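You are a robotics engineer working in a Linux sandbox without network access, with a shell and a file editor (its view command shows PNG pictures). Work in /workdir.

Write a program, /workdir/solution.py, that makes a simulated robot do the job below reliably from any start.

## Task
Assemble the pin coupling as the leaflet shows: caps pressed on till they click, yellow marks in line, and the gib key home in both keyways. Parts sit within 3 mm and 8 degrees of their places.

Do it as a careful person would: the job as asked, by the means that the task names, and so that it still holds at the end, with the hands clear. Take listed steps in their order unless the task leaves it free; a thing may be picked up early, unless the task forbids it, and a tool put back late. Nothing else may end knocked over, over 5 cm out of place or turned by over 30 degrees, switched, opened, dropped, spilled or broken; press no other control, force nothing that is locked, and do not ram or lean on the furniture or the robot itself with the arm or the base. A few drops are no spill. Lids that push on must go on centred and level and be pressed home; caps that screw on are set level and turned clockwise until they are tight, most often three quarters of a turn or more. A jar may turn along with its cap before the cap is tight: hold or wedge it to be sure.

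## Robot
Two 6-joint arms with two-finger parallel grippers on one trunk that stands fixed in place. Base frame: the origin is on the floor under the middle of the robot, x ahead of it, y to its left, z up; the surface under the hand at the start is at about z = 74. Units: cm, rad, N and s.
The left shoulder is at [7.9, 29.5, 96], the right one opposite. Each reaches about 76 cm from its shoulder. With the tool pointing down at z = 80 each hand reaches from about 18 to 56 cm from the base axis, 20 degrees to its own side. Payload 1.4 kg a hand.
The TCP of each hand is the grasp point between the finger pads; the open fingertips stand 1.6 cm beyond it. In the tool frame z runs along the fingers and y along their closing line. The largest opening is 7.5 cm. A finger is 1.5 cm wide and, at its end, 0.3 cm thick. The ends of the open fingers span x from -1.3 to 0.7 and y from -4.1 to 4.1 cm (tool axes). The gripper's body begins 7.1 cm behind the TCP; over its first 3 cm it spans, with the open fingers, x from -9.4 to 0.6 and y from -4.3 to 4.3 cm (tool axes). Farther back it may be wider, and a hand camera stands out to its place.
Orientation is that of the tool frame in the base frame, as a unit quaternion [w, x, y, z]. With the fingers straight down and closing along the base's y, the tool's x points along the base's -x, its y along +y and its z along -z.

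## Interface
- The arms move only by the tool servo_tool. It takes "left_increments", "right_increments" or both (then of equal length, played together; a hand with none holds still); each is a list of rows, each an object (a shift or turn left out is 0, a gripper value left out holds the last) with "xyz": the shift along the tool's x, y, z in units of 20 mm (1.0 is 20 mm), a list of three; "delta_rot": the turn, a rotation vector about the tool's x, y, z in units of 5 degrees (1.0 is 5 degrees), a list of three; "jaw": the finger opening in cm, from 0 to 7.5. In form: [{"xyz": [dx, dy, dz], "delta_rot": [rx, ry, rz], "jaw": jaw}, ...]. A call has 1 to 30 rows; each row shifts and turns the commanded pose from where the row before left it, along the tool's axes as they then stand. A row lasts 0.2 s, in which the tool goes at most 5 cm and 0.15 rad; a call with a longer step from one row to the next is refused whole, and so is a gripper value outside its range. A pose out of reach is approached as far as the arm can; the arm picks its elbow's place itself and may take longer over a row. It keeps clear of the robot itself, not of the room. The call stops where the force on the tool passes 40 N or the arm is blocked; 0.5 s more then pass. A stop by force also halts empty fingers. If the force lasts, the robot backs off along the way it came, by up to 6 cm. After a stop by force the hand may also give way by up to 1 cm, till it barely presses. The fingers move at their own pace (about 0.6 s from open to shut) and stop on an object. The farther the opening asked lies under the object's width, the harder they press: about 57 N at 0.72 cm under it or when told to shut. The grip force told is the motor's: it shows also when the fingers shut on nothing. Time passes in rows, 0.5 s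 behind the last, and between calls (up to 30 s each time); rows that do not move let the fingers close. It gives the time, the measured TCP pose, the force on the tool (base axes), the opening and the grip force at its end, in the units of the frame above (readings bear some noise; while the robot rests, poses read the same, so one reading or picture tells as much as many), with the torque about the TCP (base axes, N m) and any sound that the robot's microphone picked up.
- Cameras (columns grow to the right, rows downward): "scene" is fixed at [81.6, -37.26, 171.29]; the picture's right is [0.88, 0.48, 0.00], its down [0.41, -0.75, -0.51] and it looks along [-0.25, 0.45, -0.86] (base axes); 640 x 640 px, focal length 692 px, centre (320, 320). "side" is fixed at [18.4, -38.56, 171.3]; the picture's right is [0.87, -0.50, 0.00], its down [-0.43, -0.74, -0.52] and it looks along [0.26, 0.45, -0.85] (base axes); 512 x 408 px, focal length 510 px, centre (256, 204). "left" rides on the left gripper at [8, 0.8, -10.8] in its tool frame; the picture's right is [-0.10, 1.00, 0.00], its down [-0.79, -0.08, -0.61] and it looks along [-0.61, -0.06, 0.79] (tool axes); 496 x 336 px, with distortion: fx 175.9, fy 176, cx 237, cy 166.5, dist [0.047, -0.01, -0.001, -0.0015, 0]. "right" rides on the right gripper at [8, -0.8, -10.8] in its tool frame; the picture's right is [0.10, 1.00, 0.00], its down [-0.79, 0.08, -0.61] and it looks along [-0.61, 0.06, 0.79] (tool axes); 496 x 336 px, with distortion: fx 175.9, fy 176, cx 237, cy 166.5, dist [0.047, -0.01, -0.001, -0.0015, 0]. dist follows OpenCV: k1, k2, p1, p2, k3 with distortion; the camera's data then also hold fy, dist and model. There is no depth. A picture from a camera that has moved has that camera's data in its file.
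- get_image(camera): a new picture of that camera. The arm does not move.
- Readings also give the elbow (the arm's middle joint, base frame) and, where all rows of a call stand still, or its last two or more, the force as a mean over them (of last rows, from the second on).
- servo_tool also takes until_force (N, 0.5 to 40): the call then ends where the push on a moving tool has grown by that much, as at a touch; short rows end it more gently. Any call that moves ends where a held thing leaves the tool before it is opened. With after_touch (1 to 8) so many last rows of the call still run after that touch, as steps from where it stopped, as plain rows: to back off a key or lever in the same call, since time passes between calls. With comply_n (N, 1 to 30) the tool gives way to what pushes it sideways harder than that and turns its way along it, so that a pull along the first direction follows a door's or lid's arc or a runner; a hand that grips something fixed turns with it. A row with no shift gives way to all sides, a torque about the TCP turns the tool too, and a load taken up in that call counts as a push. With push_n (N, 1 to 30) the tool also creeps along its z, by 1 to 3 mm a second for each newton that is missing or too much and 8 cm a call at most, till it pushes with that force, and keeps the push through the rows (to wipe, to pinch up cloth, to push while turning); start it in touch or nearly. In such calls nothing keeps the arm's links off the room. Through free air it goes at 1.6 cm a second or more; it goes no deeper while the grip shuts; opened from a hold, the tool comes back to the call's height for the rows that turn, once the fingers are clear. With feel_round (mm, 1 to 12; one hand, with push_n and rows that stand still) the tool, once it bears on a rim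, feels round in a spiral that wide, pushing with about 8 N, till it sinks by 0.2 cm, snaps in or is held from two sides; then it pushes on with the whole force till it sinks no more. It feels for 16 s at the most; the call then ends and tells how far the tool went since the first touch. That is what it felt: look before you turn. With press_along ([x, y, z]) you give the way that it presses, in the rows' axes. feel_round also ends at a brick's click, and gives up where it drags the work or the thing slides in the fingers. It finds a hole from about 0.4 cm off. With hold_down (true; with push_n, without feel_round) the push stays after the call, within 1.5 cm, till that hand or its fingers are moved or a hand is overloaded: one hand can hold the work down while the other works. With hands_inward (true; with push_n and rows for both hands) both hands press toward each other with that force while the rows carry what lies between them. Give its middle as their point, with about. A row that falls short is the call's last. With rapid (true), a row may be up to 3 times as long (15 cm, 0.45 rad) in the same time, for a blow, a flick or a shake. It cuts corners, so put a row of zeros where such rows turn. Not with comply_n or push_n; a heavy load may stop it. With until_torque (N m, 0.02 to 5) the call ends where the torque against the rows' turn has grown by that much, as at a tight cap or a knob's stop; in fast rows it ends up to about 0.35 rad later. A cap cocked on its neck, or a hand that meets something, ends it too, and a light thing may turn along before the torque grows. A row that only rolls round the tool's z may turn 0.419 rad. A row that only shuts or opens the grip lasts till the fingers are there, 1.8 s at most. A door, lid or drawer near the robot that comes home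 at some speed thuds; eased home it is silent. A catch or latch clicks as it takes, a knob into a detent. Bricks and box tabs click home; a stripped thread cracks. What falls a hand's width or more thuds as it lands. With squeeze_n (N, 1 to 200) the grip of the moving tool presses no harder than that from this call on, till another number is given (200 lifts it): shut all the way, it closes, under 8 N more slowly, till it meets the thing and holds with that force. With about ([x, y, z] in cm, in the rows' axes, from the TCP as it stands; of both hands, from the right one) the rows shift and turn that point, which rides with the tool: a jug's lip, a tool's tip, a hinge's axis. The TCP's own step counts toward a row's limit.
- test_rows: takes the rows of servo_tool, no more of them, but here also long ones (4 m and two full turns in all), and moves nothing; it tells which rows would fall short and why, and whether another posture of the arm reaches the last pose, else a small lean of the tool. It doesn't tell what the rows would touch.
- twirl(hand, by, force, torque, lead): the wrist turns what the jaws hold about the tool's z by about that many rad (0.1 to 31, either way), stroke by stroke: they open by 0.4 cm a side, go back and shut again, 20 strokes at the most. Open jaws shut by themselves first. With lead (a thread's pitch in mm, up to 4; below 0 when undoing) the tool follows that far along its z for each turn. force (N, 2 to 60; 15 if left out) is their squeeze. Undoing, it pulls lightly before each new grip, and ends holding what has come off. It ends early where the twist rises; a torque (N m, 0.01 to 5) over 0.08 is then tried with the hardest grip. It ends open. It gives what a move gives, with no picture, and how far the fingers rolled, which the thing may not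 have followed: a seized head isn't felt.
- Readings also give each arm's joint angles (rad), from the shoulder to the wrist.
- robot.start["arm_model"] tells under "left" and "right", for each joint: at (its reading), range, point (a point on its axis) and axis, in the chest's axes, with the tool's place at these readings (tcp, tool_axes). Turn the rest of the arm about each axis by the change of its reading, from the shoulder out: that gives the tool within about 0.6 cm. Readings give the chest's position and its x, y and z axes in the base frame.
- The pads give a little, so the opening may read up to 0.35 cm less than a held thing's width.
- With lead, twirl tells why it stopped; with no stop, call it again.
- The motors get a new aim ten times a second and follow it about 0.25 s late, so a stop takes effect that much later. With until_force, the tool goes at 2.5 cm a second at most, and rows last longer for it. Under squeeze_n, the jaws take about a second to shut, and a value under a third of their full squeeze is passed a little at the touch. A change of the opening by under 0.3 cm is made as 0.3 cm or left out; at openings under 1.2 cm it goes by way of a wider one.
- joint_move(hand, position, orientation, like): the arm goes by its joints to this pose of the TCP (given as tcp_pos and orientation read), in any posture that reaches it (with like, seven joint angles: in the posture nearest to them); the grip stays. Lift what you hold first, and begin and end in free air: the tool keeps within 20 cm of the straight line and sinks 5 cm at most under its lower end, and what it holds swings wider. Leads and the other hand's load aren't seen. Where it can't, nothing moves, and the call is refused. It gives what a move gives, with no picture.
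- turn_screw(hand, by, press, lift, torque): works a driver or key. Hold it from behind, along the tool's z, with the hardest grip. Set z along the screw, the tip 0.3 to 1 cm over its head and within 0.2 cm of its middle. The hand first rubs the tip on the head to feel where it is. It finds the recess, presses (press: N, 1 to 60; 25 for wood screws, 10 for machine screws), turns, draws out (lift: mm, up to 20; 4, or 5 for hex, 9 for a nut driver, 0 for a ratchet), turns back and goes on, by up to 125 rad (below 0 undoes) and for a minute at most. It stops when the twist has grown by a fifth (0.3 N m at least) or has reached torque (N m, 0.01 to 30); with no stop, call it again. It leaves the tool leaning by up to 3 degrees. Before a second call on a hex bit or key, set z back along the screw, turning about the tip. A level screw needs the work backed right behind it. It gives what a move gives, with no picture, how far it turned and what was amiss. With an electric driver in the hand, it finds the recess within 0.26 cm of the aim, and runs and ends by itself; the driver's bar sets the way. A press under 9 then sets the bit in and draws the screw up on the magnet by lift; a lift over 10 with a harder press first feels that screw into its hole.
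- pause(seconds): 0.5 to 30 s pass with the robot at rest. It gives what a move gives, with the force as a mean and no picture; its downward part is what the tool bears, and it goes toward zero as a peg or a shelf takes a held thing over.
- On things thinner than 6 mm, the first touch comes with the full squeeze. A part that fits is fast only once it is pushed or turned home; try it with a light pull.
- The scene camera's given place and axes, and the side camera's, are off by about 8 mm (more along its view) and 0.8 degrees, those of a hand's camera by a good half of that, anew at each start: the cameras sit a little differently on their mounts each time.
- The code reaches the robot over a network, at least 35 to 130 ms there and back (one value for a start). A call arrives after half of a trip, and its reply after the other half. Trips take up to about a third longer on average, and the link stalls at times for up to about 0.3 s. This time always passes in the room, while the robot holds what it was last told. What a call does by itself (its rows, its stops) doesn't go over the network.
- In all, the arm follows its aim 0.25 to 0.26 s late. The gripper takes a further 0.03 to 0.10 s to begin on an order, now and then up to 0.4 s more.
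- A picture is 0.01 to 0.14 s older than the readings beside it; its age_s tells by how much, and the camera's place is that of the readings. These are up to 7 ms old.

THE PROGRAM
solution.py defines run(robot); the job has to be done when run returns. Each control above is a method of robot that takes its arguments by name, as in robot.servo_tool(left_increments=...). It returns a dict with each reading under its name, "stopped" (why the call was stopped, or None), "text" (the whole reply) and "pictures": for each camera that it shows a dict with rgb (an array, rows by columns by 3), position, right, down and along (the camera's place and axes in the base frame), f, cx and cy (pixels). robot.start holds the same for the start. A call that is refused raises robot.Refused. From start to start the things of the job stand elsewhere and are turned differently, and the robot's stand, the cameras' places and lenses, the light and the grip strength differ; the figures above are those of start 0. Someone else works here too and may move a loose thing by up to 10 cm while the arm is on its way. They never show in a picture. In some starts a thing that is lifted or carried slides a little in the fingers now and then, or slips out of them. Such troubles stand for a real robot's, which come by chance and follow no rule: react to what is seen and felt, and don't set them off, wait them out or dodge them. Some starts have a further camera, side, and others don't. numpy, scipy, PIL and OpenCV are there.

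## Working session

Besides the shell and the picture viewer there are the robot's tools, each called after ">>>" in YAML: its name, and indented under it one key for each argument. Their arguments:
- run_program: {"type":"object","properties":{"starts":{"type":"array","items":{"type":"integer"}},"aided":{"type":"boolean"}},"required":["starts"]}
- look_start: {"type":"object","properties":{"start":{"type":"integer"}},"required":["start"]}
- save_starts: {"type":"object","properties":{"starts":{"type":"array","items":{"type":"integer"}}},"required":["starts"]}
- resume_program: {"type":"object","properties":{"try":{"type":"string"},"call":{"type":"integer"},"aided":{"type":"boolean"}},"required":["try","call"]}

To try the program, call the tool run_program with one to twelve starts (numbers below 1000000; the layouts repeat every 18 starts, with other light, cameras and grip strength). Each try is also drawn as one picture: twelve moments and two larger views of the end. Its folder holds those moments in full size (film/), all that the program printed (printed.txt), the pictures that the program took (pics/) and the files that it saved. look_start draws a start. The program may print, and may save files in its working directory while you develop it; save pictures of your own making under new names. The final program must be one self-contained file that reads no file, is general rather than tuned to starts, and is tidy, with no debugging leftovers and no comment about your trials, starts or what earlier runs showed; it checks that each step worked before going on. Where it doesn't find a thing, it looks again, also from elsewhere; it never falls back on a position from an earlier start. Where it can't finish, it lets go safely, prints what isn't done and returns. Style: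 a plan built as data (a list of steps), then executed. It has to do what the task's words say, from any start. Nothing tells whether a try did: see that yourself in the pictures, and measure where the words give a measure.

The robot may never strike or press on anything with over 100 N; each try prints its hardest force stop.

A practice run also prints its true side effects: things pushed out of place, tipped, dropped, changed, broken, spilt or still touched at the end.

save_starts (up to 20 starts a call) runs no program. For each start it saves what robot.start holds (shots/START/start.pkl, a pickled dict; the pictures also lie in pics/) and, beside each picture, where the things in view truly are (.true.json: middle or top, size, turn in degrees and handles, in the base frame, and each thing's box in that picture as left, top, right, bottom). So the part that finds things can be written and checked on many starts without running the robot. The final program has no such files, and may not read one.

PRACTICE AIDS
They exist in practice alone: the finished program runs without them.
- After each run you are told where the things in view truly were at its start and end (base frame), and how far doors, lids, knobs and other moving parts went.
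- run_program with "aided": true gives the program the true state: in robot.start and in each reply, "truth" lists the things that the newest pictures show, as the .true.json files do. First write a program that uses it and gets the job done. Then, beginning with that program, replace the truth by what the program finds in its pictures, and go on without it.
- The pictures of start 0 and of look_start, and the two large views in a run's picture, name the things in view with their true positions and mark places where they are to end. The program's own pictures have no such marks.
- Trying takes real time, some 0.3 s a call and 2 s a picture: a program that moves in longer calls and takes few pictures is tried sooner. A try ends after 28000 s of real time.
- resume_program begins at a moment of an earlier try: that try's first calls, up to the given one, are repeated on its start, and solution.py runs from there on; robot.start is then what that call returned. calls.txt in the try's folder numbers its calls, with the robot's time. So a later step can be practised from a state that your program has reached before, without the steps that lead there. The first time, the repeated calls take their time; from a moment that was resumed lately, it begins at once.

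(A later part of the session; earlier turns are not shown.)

```bash
cd /workdir && cat p/70_scene.py p/72_search.py p/74_room.py
```

```text
# ---------------------------------------------------------------- the scene

FAIR_RATE, GOOD_RATE, MOST_SURPRISE = 0.23, 0.35, 30
SLIP = (0.4, 7)     # how far a part may slide and turn in the fingers
POOR_MERIT, GOOD_MERIT, FAIR_MERIT, SURE_MERIT = 0.6, 1.0, 1.25, 1.7


class Scene:
    """The things and the hands, kept up to date from pictures."""

    def __init__(self, robot):
        self.robot, self.belief, self.things, self.table_colours = robot, Belief(), [], {}
        self.ends = (-56.0, 56.0)     # how far the table is known to go to the right and to the left
        self.hands = {name: Hand(self.belief, name, robot.start) for name in SIDES}
        self.cameras = {name: hand.camera for name, hand in self.hands.items()}
        for name, picture in robot.start["pictures"].items():
            if name not in self.cameras:
                axes = Rotation.from_matrix(np.c_[picture["right"], picture["down"], picture["along"]])
                self.cameras[name] = Frame(self.belief, pose(picture["position"], axes.as_matrix()),
                                           spread_of(0.7, 0.7, 1.3, 0.7, 0.7, 0.7))

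    def all(self, *kinds):
        return [thing for thing in self.things if thing.kind in kinds]

    def lacks(self, kinds):
        return [kind for kind in kinds if sum(thing.merit > FAIR_MERIT for thing in self.all(kind)) < kind.count]

    def add(self, kind, local, spread, parent=None):
        self.things.append(Thing(self.belief, kind, local, spread, parent))
        return self.things[-1]

    def forget(self, thing):
        self.things.remove(thing)
        self.belief.drop(thing)

    def ground_at(self, point):
        """The height of the fixed things' top at a point."""
        heights = [TABLE]
        for thing in self.all(*FIXTURES):
            over = carry(inv(thing.T), [[*point[:2], TABLE + 50]])
            for solid in thing.kind.shape.solids:
                near, far = solid.span(over, -Z[None], 0)
                heights += [TABLE + 50 - near[0]] * bool(far[0] > near[0])
        return max(heights)

    def grounds(self, view, uv, height):
        """The heights of the surfaces on which a thing may stand whose middle, that high over them, shows there."""
        levels = TABLE + np.array([0, PLATE_TOP, 1.17, 2.0, FLANGE_TOP])
        return [z for z in levels if any(abs(self.ground_at(p) - z) < 0.15 for p in view.on_plane(uv + disc(3, 3), z + height))]

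    def placed(self, but=None):
        return [(thing.kind.shape, thing.T) for thing in self.things if thing is not but]

    def picture(self, camera, picture=None, keep=False):
        """Takes a picture. One to keep gets a frame of its own, which stays when the hand moves on."""
        frame = self.cameras[camera]
        view = View(picture or self.robot.get_image(camera=camera)["pictures"][camera], frame.copy() if keep else frame)
        shapes = [(hand.shape, hand.T) for hand in self.hands.values()]
        shapes += [(arm_shape(hand.side, hand.true_q), pose()) for name, hand in self.hands.items() if name != camera]
        view.robot = [(shape, inv(view.frame.T) @ T) for shape, T in shapes]
        view.balance(view.paint(shapes + self.placed(), 4), self.table_colours.get(camera))
        self.table_colours[camera] = view.table_colour
        return view

    def blockers(self, view, shape, T, but=None):
        return view.before(shape, T, self.placed(but) + view.robot_shapes())

    def sight(self, view, thing, most_surprise=MOST_SURPRISE):
        """Fits a thing in a picture and learns from the fit if it is sound."""
        shape, A = thing.kind.shape, thing.rates_from(view.frame)
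        fit = view.fit(shape, thing.T, A @ self.belief.P @ A.T, self.blockers(view, shape, thing.T, thing))
        if fit and fit.rate > (GOOD_RATE if fit.loose else FAIR_RATE) and fit.surprise < most_surprise:
            self.belief.absorb(A, fit.H, fit.g)
            view.seen[thing] = fit
        return view.seen.get(thing)

    def sight_fingers(self, view, hand):
        A = hand.rates_from(view.frame)
        fit = view.fit(hand.shape, hand.T, A @ self.belief.P @ A.T, [])
        if fit and fit.rate > GOOD_RATE:
            self.belief.absorb(A, fit.H, fit.g)
            hand.finger_looks += 1

    def has_slipped(self, view, hand):
        """Whether the held part fits a picture clearly better away from where it was."""
        thing, shape = hand.held, hand.held.kind.shape
        blockers, spread = self.blockers(view, shape, thing.T, thing), thing.doubt(view.frame)
        stayed, slid = (view.fit(shape, thing.T, spread + more, blockers) for more in (0, hand.slip_spread(*SLIP)))
        if not stayed or not slid or slid.rate < GOOD_RATE:
            return False
        return slid.rate > stayed.rate + 0.1 or stayed.surprise > 16

    def near(self, point, reach):
        return [thing for thing in self.things if thing.kind.holds and norm(thing.middle - point) < reach]

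    def look(self, camera, *wanted, keep=False):
        """Takes a picture and learns from the large things in it and from the wanted ones."""
        view, hand = self.picture(camera, keep=keep), self.hands.get(camera)
        if hand and not hand.held and hand.width > 1.2 and hand.finger_looks < 16:
            self.sight_fingers(view, hand)
        for holder in self.hands.values():
            if holder.held and (holder is hand or holder.held in wanted) and self.has_slipped(view, holder):
                holder.allow_slip(*SLIP)
        for thing in dict.fromkeys(self.all(BASE) + self.all(UPPER, *FIXTURES) + list(wanted)):
            if view.shows(view.pixels(carry(thing.T, thing.kind.shape.corners))).any():
                self.sight(view, thing)
        return view


# ---------------------------------------------------------------- finding things

def resting(kind, middle, tilt, yaw, ground):
    """The pose of a thing at rest on the ground with its middle over that point."""
    R = turn(yaw * Z) @ turn(tilt * Y)
    return pose(np.r_[(middle - R @ kind.shape.middle)[:2], ground - (kind.shape.corners @ R[2]).min()], R)


def level_spread(T, shift, yaw, lean=0.15, rise=0.015):
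    """The spread, in the frame T, of a thing that may be shifted and turned on a level ground."""
    return spread_in(pose(R=T[:3, :3].T), spread_of(shift, shift, rise, lean, lean, yaw))


class Search:
    """Finds what is missing from the scene in some pictures."""

    def __init__(self, scene, views):
        self.scene, self.views, self.masks = scene, views, {}

    def unexplained(self, view):
        """How surely each pixel shows something that isn't known yet."""
        if self.masks.get(view, (None,))[0] != self.scene.belief.stamp:
            known = view.paint(self.scene.placed() + view.robot_shapes(), 2)
            self.masks[view] = self.scene.belief.stamp, view.colours["any"] * ~known
        return self.masks[view][1]

    def spots(self, view, thinnest, thickest):
        """The middles of unexplained patches on the table whose half widths lie in a range."""
        mask = (self.unexplained(view) > 0.5).astype(np.uint8)
        _, labels, stats, _ = cv2.connectedComponentsWithStats(1 - mask, connectivity=4)
        depth = cv2.distanceTransform(mask | (stats[labels, 4] < 300), cv2.DIST_L2, 5)
        depth = cv2.GaussianBlur(depth, (0, 0), 0.8)
        uv = np.argwhere((depth >= cv2.dilate(depth, np.ones((7, 7)))) & (depth > 1))[:, ::-1]
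        found, around = [], np.linspace(0, 2 * math.pi, 24, endpoint=False)
        for u, v in sorted(uv, key=lambda at: -depth[at[1], at[0]]):
            p = view.on_plane((u, v), TABLE + 1)[0]
            half = depth[v, u] / view.scale(p)
            rim = (u, v) + (2 * depth[v, u] + 3) * np.c_[np.cos(around), np.sin(around)]
            if (15 < p[0] < 90 and abs(p[1]) < 70 and thinnest < half < thickest
                    and view.read(view.colours["any"], rim).min() < 0.3
                    and all(math.hypot(u - a, v - b) > 2.5 * depth[b, a] for a, b in found)):
                found.append((u, v))
                yield np.array([u, v], float), half

    def merit(self, view, kind, T, but=None):
        """How well a picture bears out such a thing at T, from about 0 to 2, and how much that counts."""
        shape = kind.shape
        blockers = self.scene.blockers(view, shape, T, but)
        line, core = view.outline(shape, T, blockers, 2.0), carry(T, shape.core)
        core = view.pixels(core[view.sees(core, blockers)])
        if len(line.uv) < 8 or len(core) < 15:
            return 0.0, 0.0
        fill = (ramp(view.read(view.colours["any"], core).mean(), 0.1, 0.7)
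                * ramp(view.read(view.colours[kind.colour], core).mean(), 0.05, 0.35))
        hull = cv2.convexHull(view.pixels(carry(T, shape.corners)).astype(np.float32))[:, 0]
        rim = np.vstack([hull + s * (np.roll(hull, 1, 0) - hull) for s in (0.17, 0.5, 0.83)])
        lengths = np.tile(norm(np.roll(hull, 1, 0) - hull, axis=1), 3)
        out = np.tile(unit(hull - np.roll(hull, 1, 0))[:, ::-1] * (1, -1), (3, 1))
        halo = view.read(self.unexplained(view), rim + 3 * out) @ lengths / lengths.sum()
        merit = view.agreement(line, blur=0.6) + fill - halo
        if kind.mark and view.sees(carry(T, [kind.mark]), blockers)[0]:
            merit += 0.5 * (view.read(view.colours["tan"], view.pixels(carry(T, kind.mark) + np.c_[disc(0.3, 0.3), np.zeros(5)])).max() - 1)
        return merit, line.share ** 2 * min(view.scale(T[:3, 3]) / 6, 2) ** 2

    def joint_merit(self, kind, T, source=None):
        """The mean merit in all pictures of a pose that was found in one of them."""
        merits = []
        for view in self.views:
            at = T
            if view is not source and view.shows(view.pixels(carry(T, kind.shape.middle))):
                line = view.outline(kind.shape, T, self.scene.blockers(view, kind.shape, T), 2.5)
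                if len(line.uv) >= 8:
                    spread = 2 * spread_in(inv(T) @ source.frame.T, source.frame.doubt(view.frame)) if source else 0
                    at = view.sweep(T, line, spread + spread_of(0.12, 0.12, 0.12, 0, 0, 0))[0]
            merits.append(self.merit(view, kind, at))
        merits, weights = np.array(merits).T
        return merits @ weights / (weights.sum() + 0.03)

    def guesses(self, view, kind, uv, tilts):
        """The poses of such a thing that suit a spot best, with their merits."""
        ranked = []
        for tilt in map(rad, tilts):
            height = carry(resting(kind, np.zeros(3), tilt, 0, 0), kind.shape.middle)[2]
            for ground in self.scene.grounds(view, uv, height) if kind.holds else [TABLE]:
                middle = view.on_plane(uv, ground + height)[0]
                for yaw in np.radians(np.arange(0, 360, 10 if kind.shape.radius > 4 else 20) if tilt or kind.mark or kind.sockets else [0]):
                    T = resting(kind, middle, tilt, yaw, ground)
                    line = view.outline(kind.shape, T, self.scene.blockers(view, kind.shape, T), 3.0)
                    if len(line.uv) >= 6:
                        T, score = view.sweep(T, line, level_spread(T, 0.25 * kind.shape.radius + 0.2, 0))
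                        ranked.append((score * line.share ** 0.3, tilt, T))
        ranked.sort(key=lambda entry: -entry[0])
        for _, tilt, T in ranked[:8 if kind.mark else 3]:
            spread = level_spread(T, 0.4, 6, *((6, 0.2) if tilt else ()))
            fit = view.fit(kind.shape, T, spread, self.scene.blockers(view, kind.shape, T))
            if fit:
                yield self.merit(view, kind, fit.seen)[0], fit.T, tilt

    def explain(self, view, uv, half, kinds):
        """Adds the thing that accounts best for a spot, if one does."""
        patch = uv + disc(math.ceil(half * view.scale(view.on_plane(uv, TABLE)[0])), 1)
        kinds = [kind for kind in kinds if view.read(view.colours[kind.colour], patch).mean() > 0.25]
        best = GOOD_MERIT, None, None, None
        for rests in (slice(0, 1), slice(1, None)):
            for kind in kinds if best[0] < SURE_MERIT else ():
                guesses = list(self.guesses(view, kind, uv, kind.rests[rests]))
                for merit, T, tilt in guesses:
                    if merit > max(GOOD_MERIT, max(guess[0] for guess in guesses) - 0.2):
                        best = max(best, (self.joint_merit(kind, T, view), kind, T, tilt), key=lambda entry: entry[0])
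        merit, kind, T, tilt = best
        if kind:
            self.admit(kind, T, level_spread(T, 1.5, 6, *((6, 0.2) if tilt else ())), merit, view)

    def admit(self, kind, T, spread, merit, source=None):
        thing = self.scene.add(kind, T, spread)
        thing.merit = merit
        for view in sorted(self.views, key=lambda other: other is not source):
            self.scene.sight(view, thing)
        return thing

    def find(self, kinds, thinnest, thickest):
        for view in self.views:
            for uv, half in list(self.spots(view, thinnest, thickest)):
                if self.scene.lacks(kinds) and view.read(self.unexplained(view), uv + disc(4, 1)).mean() > 0.1:
                    self.explain(view, uv, half, kinds)

    def find_table(self):
        """Finds the table's ends, and the leaflet as the place of its size where no picture shows the table."""
        grid = np.stack(np.meshgrid(np.arange(10, 110), np.arange(-90, 90), TABLE, indexing="ij"), -1)[:, :, 0]
        bare = np.zeros(grid.shape[:2], np.float32)
        for view in self.views:
            uv = view.pixels(grid)
            bare = np.maximum(bare, view.shows(uv) * (1 - view.read(view.colours["any"], uv)))
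        wide = grid[0, (bare > 0.8).sum(0) > 12, 1]
        self.scene.ends = wide.min() + 1, wide.max() - 1
        x, y = np.mgrid[-30:31, -30:31].astype(np.float32)
        best = 0.5, None
        for yaw in np.radians(np.arange(0, 360, 3)):
            u, v = x * math.cos(yaw) + y * math.sin(yaw), abs(y * math.cos(yaw) - x * math.sin(yaw))
            under, around = (u > 0) & (u < 12) & (v < 21.2), (u > -3) & (u < 12) & (v < 24)
            around &= ~under
            match = cv2.filter2D(bare, -1, around / around.sum() - under / under.sum(), borderType=cv2.BORDER_CONSTANT)
            at = grid[np.unravel_index(match.argmax(), match.shape)]
            if match.max() > best[0] and at[:2] @ (math.cos(yaw), math.sin(yaw)) > 0:
                best = match.max(), pose(at, turn(yaw * Z))
        if best[1] is not None:
            self.admit(LEAFLET, best[1], level_spread(best[1], 1.5, 2), SURE_MERIT)

    def find_in_racks(self):
        """Looks for the things that the racks are made for."""
        for rack in self.scene.all(*FIXTURES):
            for x, z, depth, name in rack.kind.sockets:
                kind, at = next(kind for kind in PARTS if kind.name == name), rack.T @ pose((x, 0, z))
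                if all(norm(thing.T[:3, 3] - at[:3, 3]) > 1 for thing in self.scene.all(kind)):
                    poses = [at @ pose(R=turn(rad(yaw) * Z)) for yaw in (range(0, 360, 15) if kind.keyed else [0])]
                    merit, T = max(((self.joint_merit(kind, T), T) for T in poses), key=lambda entry: entry[0])
                    if merit > FAIR_MERIT:
                        self.admit(kind, T, level_spread(T, 0.25, 12, 2 if kind.keyed else 0.15, 0.03), merit).depth = depth

    def worth(self, thing):
        """The mean merit of a known thing in the pictures, and how much that counts."""
        merits, weights = np.array([self.merit(view, thing.kind, view.seen[thing].seen if thing in view.seen else thing.T, thing)
                                    for view in self.views]).T
        return merits @ weights / (weights.sum() + 1e-6), weights.sum()

    def review(self, things):
        """Forgets those of some things that the pictures show not to be there."""
        for thing in things:
            merit, weight = self.worth(thing)
            if weight > 0.3 and merit < POOR_MERIT:
                self.scene.forget(thing)
                self.masks.clear()
            elif weight > 0.3:
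                thing.merit = merit

    def find_turn(self, shaft):
        """Looks for the keyway all round a shaft."""
        poses = [shaft.T @ pose(R=turn(rad(yaw) * Z)) for yaw in range(0, 360, 6)]
        scores = np.zeros(len(poses))
        for view in self.views:
            if shaft in view.seen:
                seen, blockers = view.seen[shaft].seen @ inv(shaft.T), self.scene.blockers(view, SHAFT.shape, shaft.T, shaft)
                for i, T in enumerate(poses):
                    line = view.outline(KEYWAY, seen @ T, blockers, 1.0)
                    scores[i] += len(line.uv) and (view.agreement(line) - 0.3) * line.weights.sum()
        if scores.max() > 3:
            shaft.rebase(inv(shaft.T) @ poses[scores.argmax()])
            shaft.loosen(spread_of(0, 0, 0, 0, 0, 6))
            shaft.turn_known = True

    def find_all(self):
        self.find([BASE, UPPER], 2, 9)
        if not self.scene.all(LEAFLET):
            self.find_table()
        self.find([PIN_RACK, WASHER_RACK, KEY_RACK], 1.3, 6)
        self.find_in_racks()
        self.find([SHAFT, CENTRING, PIN, BUFFER, CAP], 0.2, 2)


# ---------------------------------------------------------------- room to move in

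STAND = Shape(block((-20, 16.5), (-44, 44), (0, 86)), block((-20, 11), (-36, 36), (0, 130)))
ARM_GAP = 2.5       # between the balls of the two arms
TRAVEL_GAP = 1.5    # round a travelling hand


class Room:
    """What the hands have to keep clear of, as it stands now."""

    def __init__(self, scene, but=None):
        placed = [(STAND, pose())] + [(thing.kind.shape, thing.T) for thing in scene.things
                                      if thing is not but and thing.state != "held"]
        self.shapes = [(shape, inv(T)) for shape, T in placed]
        self.middles = np.array([carry(T, shape.middle) for shape, T in placed])
        self.radii = np.array([shape.radius for shape, _ in placed])
        self.right_end, self.left_end = scene.ends

    def gap(self, points, need):
        """The least room to spare, up to 3 cm, round points that each need some."""
        _, y, z = points.T
        gap = min(3.0, (np.minimum(z - TABLE, np.minimum(self.left_end - y, y - self.right_end)) - need).min())
        near = cdist(self.middles, points) < self.radii[:, None] + need + gap
        for i in np.flatnonzero(near.any(1)):
            shape, back = self.shapes[i]
            gap = min(gap, (shape.distance(carry(back, points[near[i]])) - (need + 0 * y)[near[i]]).min())
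        return gap

    def hand_gap(self, T, width):
        return self.gap(carry(T, hand_points(width)), hand_skin()[:, 4])


def hand_points(width):
    return hand_skin()[:, :3] + np.outer(hand_skin()[:, 3] * width / 2, Y)


def balls_gap(a, b):
    return (cdist(a[:, :3], b[:, :3]) - a[:, 3:] - b[:, 3]).min()


def straight(side, start, end, step=0.5):
    """The joint angles along a straight move."""
    shift, spin = end[:3, 3] - start[:3, 3], turn_of(start[:3, :3].T @ end[:3, :3])
    n = max(1, math.ceil(norm(shift) / step), math.ceil(norm(spin) / 0.1))
    return [angles_of(side, pose(start[:3, 3] + s * shift, start[:3, :3] @ turn(s * spin))) for s in np.arange(1, n + 1) / n]


def raised(hand, T, height):
    """A pose lifted to at least that height, and drawn toward the shoulder as far as it then has to be."""
    inward = unit((root_of(hand.side) - T[:3, 3]) * (1, 1, 0))
    for back in (0, 1, 2, 4, 7, 11, -3, -6):
        lifted = shifted(T, max(0, height - T[2, 3]) * Z + back * inward)
        if hand.leeway_at(angles_of(hand.side, lifted)) > 0.02:
            return lifted
    return T


def paced(side, corners):
    """A way through joint angles, its corners rounded and cut into rows that start and end gently."""
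    for _ in range(2):
        corners = [corners[0]] + [a + s * (b - a) for a, b in zip(corners, corners[1:]) for s in (0.25, 0.75)] + [corners[-1]]
    poses = [chain(side, q)[0] for q in corners]
    steps = [twist_of(inv(a) @ b) for a, b in zip(poses, poses[1:])]
    gone = np.cumsum([0] + [max(norm(d[:3]) / 3.6, norm(d[3:]) / 0.12) + 1e-6 for d in steps])
    pace = np.cumsum([0.5] + [1] * max(0, math.ceil(gone[-1] - 1.4)) + [0.6, 0.3])
    return list(np.array([np.interp(pace * gone[-1] / pace[-1], gone, q) for q in np.transpose(corners)]).T)


def find_way(room, hand, other, goal, width):
    """Rows of joint angles that take a hand to a pose clear of everything, or None."""
    balls = arm_balls(other.side, other.true_q)

    def gap_at(q):
        T = chain(hand.side, q)[0]
        gap = min(room.hand_gap(T, width), balls_gap(arm_balls(hand.side, q), balls) - ARM_GAP + TRAVEL_GAP)
        if hand.held:
            gap = min(gap, room.gap(carry(T @ hand.held.local, hand.held.kind.shape.skin), 0.0))
        return gap, T[:3, 3]

    start, end = hand.true_q, angles_of(hand.side, goal)
    ends = [gap_at(start), gap_at(end)]

    def is_clear(q):
        gap, p = gap_at(q)
        return gap > min([TRAVEL_GAP] + [room_there - 0.1 + 0.15 * norm(p - there) for room_there, there in ends])

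    top, drawn_in = max(hand.T[2, 3], goal[2, 3]), angles_of(hand.side, park_of(hand.side))
    for height, by_park in [(h, False) for h in (0, top + 2, top + 5, top + 9, top + 14)] + [(top + 5, True), (top + 12, True)]:
        vias = [angles_of(hand.side, raised(hand, T, height)) for T in (hand.T, goal)]
        corners = [start, vias[0]] + [drawn_in] * by_park + [vias[1], end]
        way = paced(hand.side, [q for a, b in zip(corners, corners[1:]) for q in np.linspace(a, b, 4)[:-1]] + [end])
        if all(is_clear(q) for a, b in zip([start] + way, way) for q in ((a + b) / 2, b)):
            return way
    return None


def park_of(side):
    return pose((33, 33 * side, 99), attitude(0, rad(10)))
```

```bash
cd /workdir && cat p/76_grips.py p/80_motion.py p/84_lookout.py
```

```text
# ---------------------------------------------------------------- choosing grips

TILTS = np.radians([-32, -25, -15, -5, 5, 15, 25, 33, 40, 46, 52, 58])
SPINS = [pose(R=turn(rad(angle) * Z)) for angle in range(0, 360, 15)]
MARGINS = {0.7: 0.0, 0.45: 0.3, 0.25: 1.0}     # room between an open finger and the part, and its cost
REGRIP_COST = 4.0


@dataclass(eq=False)
class Seat:
    """A place for a part: a pose in a parent frame, and how deep the part goes in there."""
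    parent: Frame
    local: np.ndarray
    depth: float = 0.0

    @property
    def T(self):
        return self.parent.T @ self.local if self.parent else self.local


@dataclass(eq=False)
class Stance:
    """How a hand stands to a part that it takes or puts down."""
    cost: float
    hand: Hand
    grip: np.ndarray      # the part's pose in the tool frame
    variant: np.ndarray   # a turn of the part that makes no difference to the job
    opening: float

    def tool(self, P):
        return P @ self.variant @ inv(self.grip)


def pad_point(tilt, rise):
    """The point of a pad that is to meet a part, that high over the pad's lowest corner."""
    ahead, _, up = attitude(0, tilt)
    outline = np.array([(PAD_NEAR, 0, -4), (PAD_NEAR, 0, PAD_END), (PAD_FAR, 0, PAD_END), (pad_far_edge(-4), 0, -4)])
    u, h = outline @ ahead, outline @ up
    k = h.argmin()
    near, far = np.interp(h[k] + rise, h[k::-1], u[k::-1]), np.interp(h[k] + rise, h[k:], u[k:])
    return up * (h[k] + rise) + ahead * min((near + far) / 2, near + 0.6)


def pinching(point, heading, tilt, rise):
    R = attitude(heading, tilt)
    return pose(point - R @ pad_point(tilt, rise), R)


def variants_of(kind):
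    return [pose()] if kind.keyed else SPINS


def is_upright(P):
    return P[2, 2] > math.cos(rad(20))


def is_sound(kind, grip):
    """Whether the fingers meet the part with their pads alone."""
    return kind.shape.distance(carry(inv(grip), hand_points(kind.width + 0.2))).min() > 0.02


@lru_cache(maxsize=20)
def upright_grips(kind):
    headings = {KEY: (90, 270), UPPER: range(0, 360, 15),
                SHAFT: [a for a in range(0, 360, 15) if 20 < a % 180 < 160]}.get(kind, [0])
    grips = [inv(pinching(kind.pinch, rad(heading), tilt, kind.pinch[2] - kind.tips)) for heading in headings for tilt in TILTS]
    return [grip for grip in grips if is_sound(kind, grip)]


def grips_at(kind, P):
    """The grips for a part at P, each with the variants that suit it there."""
    if is_upright(P):
        return [(grip, variants_of(kind)) for grip in upright_grips(kind)]
    grips = []
    for V in [pose()] + [pose(2 * kind.shape.middle[2] * Z, turn(math.pi * Y))] * kind.two_way:
        point = carry(P @ V, kind.pinch)
        for heading in azimuth(P[:3, 2]) + np.array([0, math.pi]):
            grips += [(inv(pinching(point, heading, tilt, rise)) @ P @ V, [V]) for tilt in TILTS for rise in (0.65, 0.4)]
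    return [(grip, variants) for grip, variants in grips if is_sound(kind, grip)]


def hover_of(hand, T, height):
    """The pose that high over a tool's pose, drawn back along the fingers' gap as far as it has to be."""
    behind = unit(np.cross(Z, T[:3, 1]))
    for back in (0, 1, 2.5, 4):
        hover = shifted(T, height * Z + back * behind)
        if hand.leeway_at(angles_of(hand.side, hover)) > 0.02:
            return hover
    return None


def clearing(kind, depth):
    """How high over its place a part and the open fingers are free of it."""
    return max(depth, 2 * kind.shape.middle[2] - kind.tips) + 1.2


def awkwardness(hand, T, depth):
    """What speaks against a tool pose from which the hand also has to rise by depth."""
    q = angles_of(hand.side, T)
    spare = hand.leeway_at(q)
    if spare > 0.02:
        spare = min(spare, hand.leeway_at(angles_of(hand.side, shifted(T, (depth + 0.4) * Z))))
    if spare <= 0.02:
        return math.inf
    return 0.12 / (spare + 0.02) + ((tilt_of(T) - rad(15)) / rad(35)) ** 2 + 0.1 * q[5] ** 2


class Planner:
    """Finds how to bring one part to a seat: at once, or by way of a place where it is gripped anew."""

    def __init__(self, scene, thing, daring=0.0):
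        self.scene, self.thing, self.kind, self.room = scene, thing, thing.kind, Room(scene, thing)
        self.daring = daring     # how much of the room that is kept round the hand may be used up

    def stance(self, hand, grip, P, variants, depth):
        """The best way to have the part at P in that grip, or None."""
        best, tools = None, [P @ V @ inv(grip) for V in variants]
        costs = [awkwardness(hand, T, depth) for T in tools]
        for i in np.argsort(costs):
            if costs[i] >= (best.cost if best else math.inf):
                break
            hover = hover_of(hand, tools[i], clearing(self.kind, depth))
            if hover is None:
                continue
            for margin, cost in MARGINS.items():
                opening = self.kind.width + 2 * margin
                gap = self.room.hand_gap(tools[i], opening)
                if gap > -self.daring and all(self.room.hand_gap(T, opening) > -self.daring for T in (hover, (hover + tools[i]) / 2)):
                    cost += costs[i] + 4 * max(0.25 - gap, 0)
                    if not best or cost < best.cost:
                        best = Stance(cost, hand, grip, variants[i], opening)
                    break
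        return best

    def picks(self, P, depth):
        stances = [self.stance(hand, grip, P, variants, depth)
                   for hand in self.scene.hands.values() for grip, variants in grips_at(self.kind, P)]
        return sorted(filter(None, stances), key=lambda stance: stance.cost)

    def put(self, hand, grip, seat):
        return self.stance(hand, grip, seat.T, variants_of(self.kind), seat.depth)

    def cheapest(self, stances, seat, limit=math.inf):
        """Of some stances the one whose grip also suits a seat best, and what both cost."""
        best = limit, None
        for stance in stances:
            if stance.cost >= best[0]:
                break
            other = self.put(stance.hand, stance.grip, seat)
            if other and stance.cost + other.cost < best[0]:
                best = stance.cost + other.cost, stance
        return best if best[1] else (math.inf, None)

    def rests(self):
        """Places where the part can be stood for a while, the handiest first."""
        if self.kind is KEY:
            places = [Seat(rack, pose((x, 0, z)), depth) for rack in self.scene.all(PIN_RACK, KEY_RACK)
                      for x, z, depth, _ in rack.kind.sockets]
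            places = [seat for seat in places if set(self.scene.near(seat.T[:3, 3] + 2 * Z, 2)) <= {self.thing}]
        else:
            reach = norm(self.kind.shape.corners[:, :2], axis=1).max() + 3
            grid = [np.array([x, y, TABLE]) for x in range(28, 58, 2) for y in range(-36, 37, 2)]
            grid.sort(key=lambda p: sum((norm(p - root_of(side)) - 42) ** 2 for side in SIDES.values()))
            points = []
            for p in grid:
                if all(norm(p - q) > 7 for q in points) and self.room.gap(np.c_[p[:2] + disc(reach, 0.5), np.full(len(disc(reach, 0.5)), TABLE + 0.7)], 0.0) > 0.1:
                    points.append(p)
            places = [Seat(None, pose(p)) for p in points[:10]]
        return [Seat(seat.parent, seat.local @ V, seat.depth) for seat in places for V in (SPINS[::2] if self.kind.keyed else [pose()])]

    def route(self, seat):
        """The cost of the best route, its first grip, and where that takes the part; or None."""
        picks = self.picks(self.thing.T, self.thing.depth)
        cost, pick = self.cheapest(picks, seat)
        best = cost, pick, seat
        if cost > REGRIP_COST + 2 and picks:
            lasts = self.picks(seat.T, seat.depth)
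            for i, rest in enumerate(self.rests()):
                second = self.cheapest(lasts[:40], rest, best[0] - REGRIP_COST - picks[0].cost)[0]
                first, pick = self.cheapest(picks[:40], rest, best[0] - REGRIP_COST - second)
                if pick:
                    best = first + second + REGRIP_COST, pick, rest
        return best if best[1] else None


# ---------------------------------------------------------------- moving

LAG_KEEP, LAG_GAIN = 0.55, 0.3     # the share of the joints' lag that outlasts a move, and that a small move adds


class Trouble(Exception):
    """A step didn't go as it should."""


def nearest_on(side, way, q):
    """The joint angles on a way whose tool stands nearest to that of q."""
    fine = [a + s * (b - a) for a, b in zip(way, way[1:]) for s in np.linspace(0, 1, 9)]
    p = chain(side, q)[0][:3, 3]
    return min(fine, key=lambda at: norm(chain(side, at)[0][:3, 3] - p))


class Motion:
    """Moves the hands to true poses, making up for the arms' errors, friction and play."""

    def __init__(self, robot, scene):
        self.robot, self.scene, self.reply = robot, scene, robot.start

    def other(self, hand):
        return next(other for other in self.scene.hands.values() if other is not hand)

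    def call(self, hand, rows, **options):
        """Plays some rows and takes in the readings."""
        before = hand.q
        self.reply = self.robot.servo_tool(**{hand.name + "_increments": rows}, **options)
        for each in self.scene.hands.values():
            each.read(self.reply)
        hand.play = np.clip(hand.play + hand.q - before, -PLAY, PLAY)
        hand.stir(hand.q - before, 3 if {"until_force", "push_n"} & set(options) else 1)

    def check_hold(self, hand):
        if hand.held and not hand.grips(hand.held.kind):
            lost, hand.held = hand.held, None
            self.scene.forget(lost)
            raise Trouble(f"the {lost.kind.name} left the fingers")

    def play(self, hand, way, jaw=None, **options):
        """Takes a hand through true joint angles. Returns whether it got through unstopped."""
        return all(self.play_rows(hand, way[at:at + 30], jaw, options) for at in range(0, len(way), 30))

    def play_rows(self, hand, way, jaw, options):
        aims, q, play = [hand.aim], hand.true_q, hand.play
        lead = LAG_KEEP * (hand.aim - hand.q)
        for target in way:
            lead = np.clip(lead + LAG_GAIN * (target - q), -FRICTION, FRICTION)
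            play, q = np.clip(play + target - q, -PLAY, PLAY), target
            aims.append(hand.reading_for(target) + play + lead)
        poses = [chain(hand.side, aim)[0] for aim in aims]
        steps = [twist_of(inv(a) @ b) for a, b in zip(poses, poses[1:])]
        rows = [{"xyz": (step[:3] / 2).tolist(), "delta_rot": (np.degrees(step[3:]) / 5).tolist()} for step in steps]
        if jaw is not None:
            rows[0]["jaw"] = jaw
        self.call(hand, rows, **options)
        through = not self.reply["stopped"] and norm(hand.q - aims[-1]) < 0.1
        if through:
            hand.play = np.clip(play + hand.q + lead - aims[-1], -PLAY, PLAY) if len(way) > 3 else hand.play
            hand.aim = aims[-1] + 0.15 * (hand.q + lead - aims[-1])
        else:
            hand.aim = nearest_on(hand.side, aims, hand.q) if "until_force" in options else hand.q
        self.check_hold(hand)
        return through

    def jaw(self, hand, width, **options):
        self.call(hand, [{"jaw": float(np.clip(width, 0, 7.5))}], **options)

    def line(self, hand, T, step=1.0, **options):
        way = straight(hand.side, hand.T, T, step)
        if min(hand.leeway_at(q) for q in way) < -0.01:
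            raise Trouble("out of reach")
        return self.play(hand, way, **options)

    def press(self, hand, force, rows=3, **options):
        """Pushes straight down with a force, from where the hand is."""
        self.call(hand, [{"xyz": [0, 0, 0]}] * rows, push_n=force, press_along=(-hand.T[2, :3]).tolist(), **options)
        hand.aim = hand.q
        self.check_hold(hand)

    def travel(self, hand, T, jaw=None):
        """Goes to a pose by a clear way; the other hand makes room if it has to."""
        other = self.other(hand)
        for _ in range(3):
            way = find_way(Room(self.scene), hand, other, T, max(hand.width, jaw or 0))
            if way and self.play(hand, way, jaw) and norm(hand.T[:3, 3] - T[:3, 3]) < 1.5:
                return
            self.park(other)
        raise Trouble(f"no way for the {hand.name} hand")

    def park(self, hand):
        if norm(hand.T[:3, 3] - park_of(hand.side)[:3, 3]) > 3:
            self.play(hand, find_way(Room(self.scene), hand, self.other(hand), park_of(hand.side), hand.width) or [])


# ---------------------------------------------------------------- looking round

SURVEY = ((0, 0), (-10, 20), (10, 18), (8, 40), (-8, 40))     # from the lower half, to each hand's own side
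CAMERA_DIP = rad(52.4)     # of a hand's camera with the fingers straight down


def way_of(bearing, dip):
    return np.array([math.cos(bearing) * math.cos(dip), math.sin(bearing) * math.cos(dip), -math.sin(dip)])


def looking_at(hand, point, bearing, dip, distance, over=rad(20), aside=0.0):
    """The tool's pose whose camera sees a point along a bearing and dip, that far off the line to the fingers."""
    R = attitude(bearing + aside, CAMERA_DIP + over - dip)
    return pose(point - distance * way_of(bearing, dip) - R @ hand.camera.local[:3, 3], R)


class Lookout:
    """Takes the cameras to where they see what is needed."""

    def __init__(self, scene, motion):
        self.scene, self.motion = scene, motion
        self.fixed = [name for name in scene.cameras if name not in scene.hands]

    def first_look(self):
        pictures = self.scene.robot.start["pictures"]
        views = [self.scene.picture(name, pictures[name]) for name in self.fixed + list(self.scene.hands) if name in pictures]
        Search(self.scene, views).find([BASE, UPPER], 2, 9)

    def go_and_see(self, hand, point, swing=0.0):
        """Takes a hand's camera to a point. Returns whether there was a place to see it from."""
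        room, bearing = Room(self.scene), azimuth(point - root_of(hand.side)) + swing
        for dip, distance in ((50, 27), (42, 30), (60, 25), (35, 34), (70, 24)):
            T = looking_at(hand, point, bearing, rad(dip), distance)
            if hand.leeway_at(angles_of(hand.side, T)) > 0.1 and room.hand_gap(T, 7.5) > 2 and T[2, 3] > TABLE + 13:
                self.motion.travel(hand, T, jaw=7.5)
                return True
        return False

    def search(self, stops, swing=0.0):
        """Looks at some points, each with a hand, and brings the scene up to date."""
        scene, kept = self.scene, []
        try:
            for hand, point in stops:
                if not hand.held and self.go_and_see(hand, point, swing):
                    kept.append(scene.look(hand.name, *scene.near(point, 15), keep=True))
            for hand in scene.hands.values():
                self.motion.park(hand)
            search = Search(scene, [scene.look(name, *scene.things) for name in self.fixed] + kept)
            search.review([thing for thing in scene.things if thing.state == "loose"])
            search.find_all()
        finally:
            for view in kept:
                scene.belief.drop(view.frame)

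    def look_again(self, view):
        """Seeks what is missing in a hand's last picture and in new ones of the fixed cameras."""
        search = Search(self.scene, [view] + [self.scene.look(name) for name in self.fixed])
        search.review([thing for thing in self.scene.things if thing.state == "loose"])
        search.find_all()

    def survey(self, swing=0.0):
        x, y = self.scene.all(BASE)[0].T[:2, 3] if self.scene.all(BASE) else (50, 0)
        self.search([(hand, np.array([x + dx, y + dy * hand.side, TABLE + 2]))
                     for hand in self.scene.hands.values() for dx, dy in SURVEY], swing)

    def watch(self, hand, tool):
        """Brings the other hand's camera to where it sees the held part from another side, with the tool at that pose."""
        other, room, part = self.motion.other(hand), Room(self.scene), hand.held
        P, q = tool @ part.local, angles_of(hand.side, tool)
        point = carry(P, part.kind.shape.middle)
        ray = unit(point - (tool @ hand.camera.local)[:3, 3])
        balls = np.vstack([arm_balls(hand.side, q), arm_balls(hand.side, hand.true_q)])
        blockers = [(hand.shape, tool), (arm_shape(hand.side, q), pose())] + self.scene.placed(part)

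        def worth(eye):
            points = carry(P, part.kind.shape.edges(carry(inv(P), eye), 0.25)[0])
            seen = np.ones(len(points), bool)
            for shape, T in blockers:
                if shape.may_hide(T, eye, point, part.kind.shape.radius):
                    seen &= ~shape.hides(carry(inv(T), points), carry(inv(T), eye), shape.slack)
            return seen.mean() * (1.05 - (unit(point - eye) @ ray) ** 2)

        def is_free(q, gap):
            return other.leeway_at(q) > 0.08 and balls_gap(arm_balls(other.side, q), balls) > gap

        ways = [(worth(point - 22 * way_of(bearing, dip)), bearing, dip)
                for bearing in np.radians(np.arange(0, 360, 15)) for dip in np.radians([20, 32, 45, 60])]
        options = sorted([(score / distance, bearing, dip, distance) for score, bearing, dip in ways
                          for distance in (17, 20, 24, 29, 35)], reverse=True)
        eye, along = other.camera.T[:3, 3], carry(inv(other.camera.T), point)
        in_view = abs(along[0]) < along[2] and -0.7 < along[1] / along[2] < 0.2 and is_free(other.true_q, ARM_GAP)
        blockers.append((other.shape, other.T))
        present = in_view * worth(eye) / norm(point - eye)
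        for score, bearing, dip, distance in options:
            if 0.7 * score <= present:
                return
            for over, aside in np.radians([(12, 35), (12, -35), (24, 0), (24, 25), (24, -25), (0, 42), (0, -42)]):
                T = looking_at(other, point, bearing, dip, distance, over, aside)
                if is_free(angles_of(other.side, T), ARM_GAP + 1) and room.hand_gap(T, other.width) > TRAVEL_GAP:
                    way = find_way(room, other, hand, T, other.width)
                    if way:
                        self.motion.play(other, way)
                        return
```

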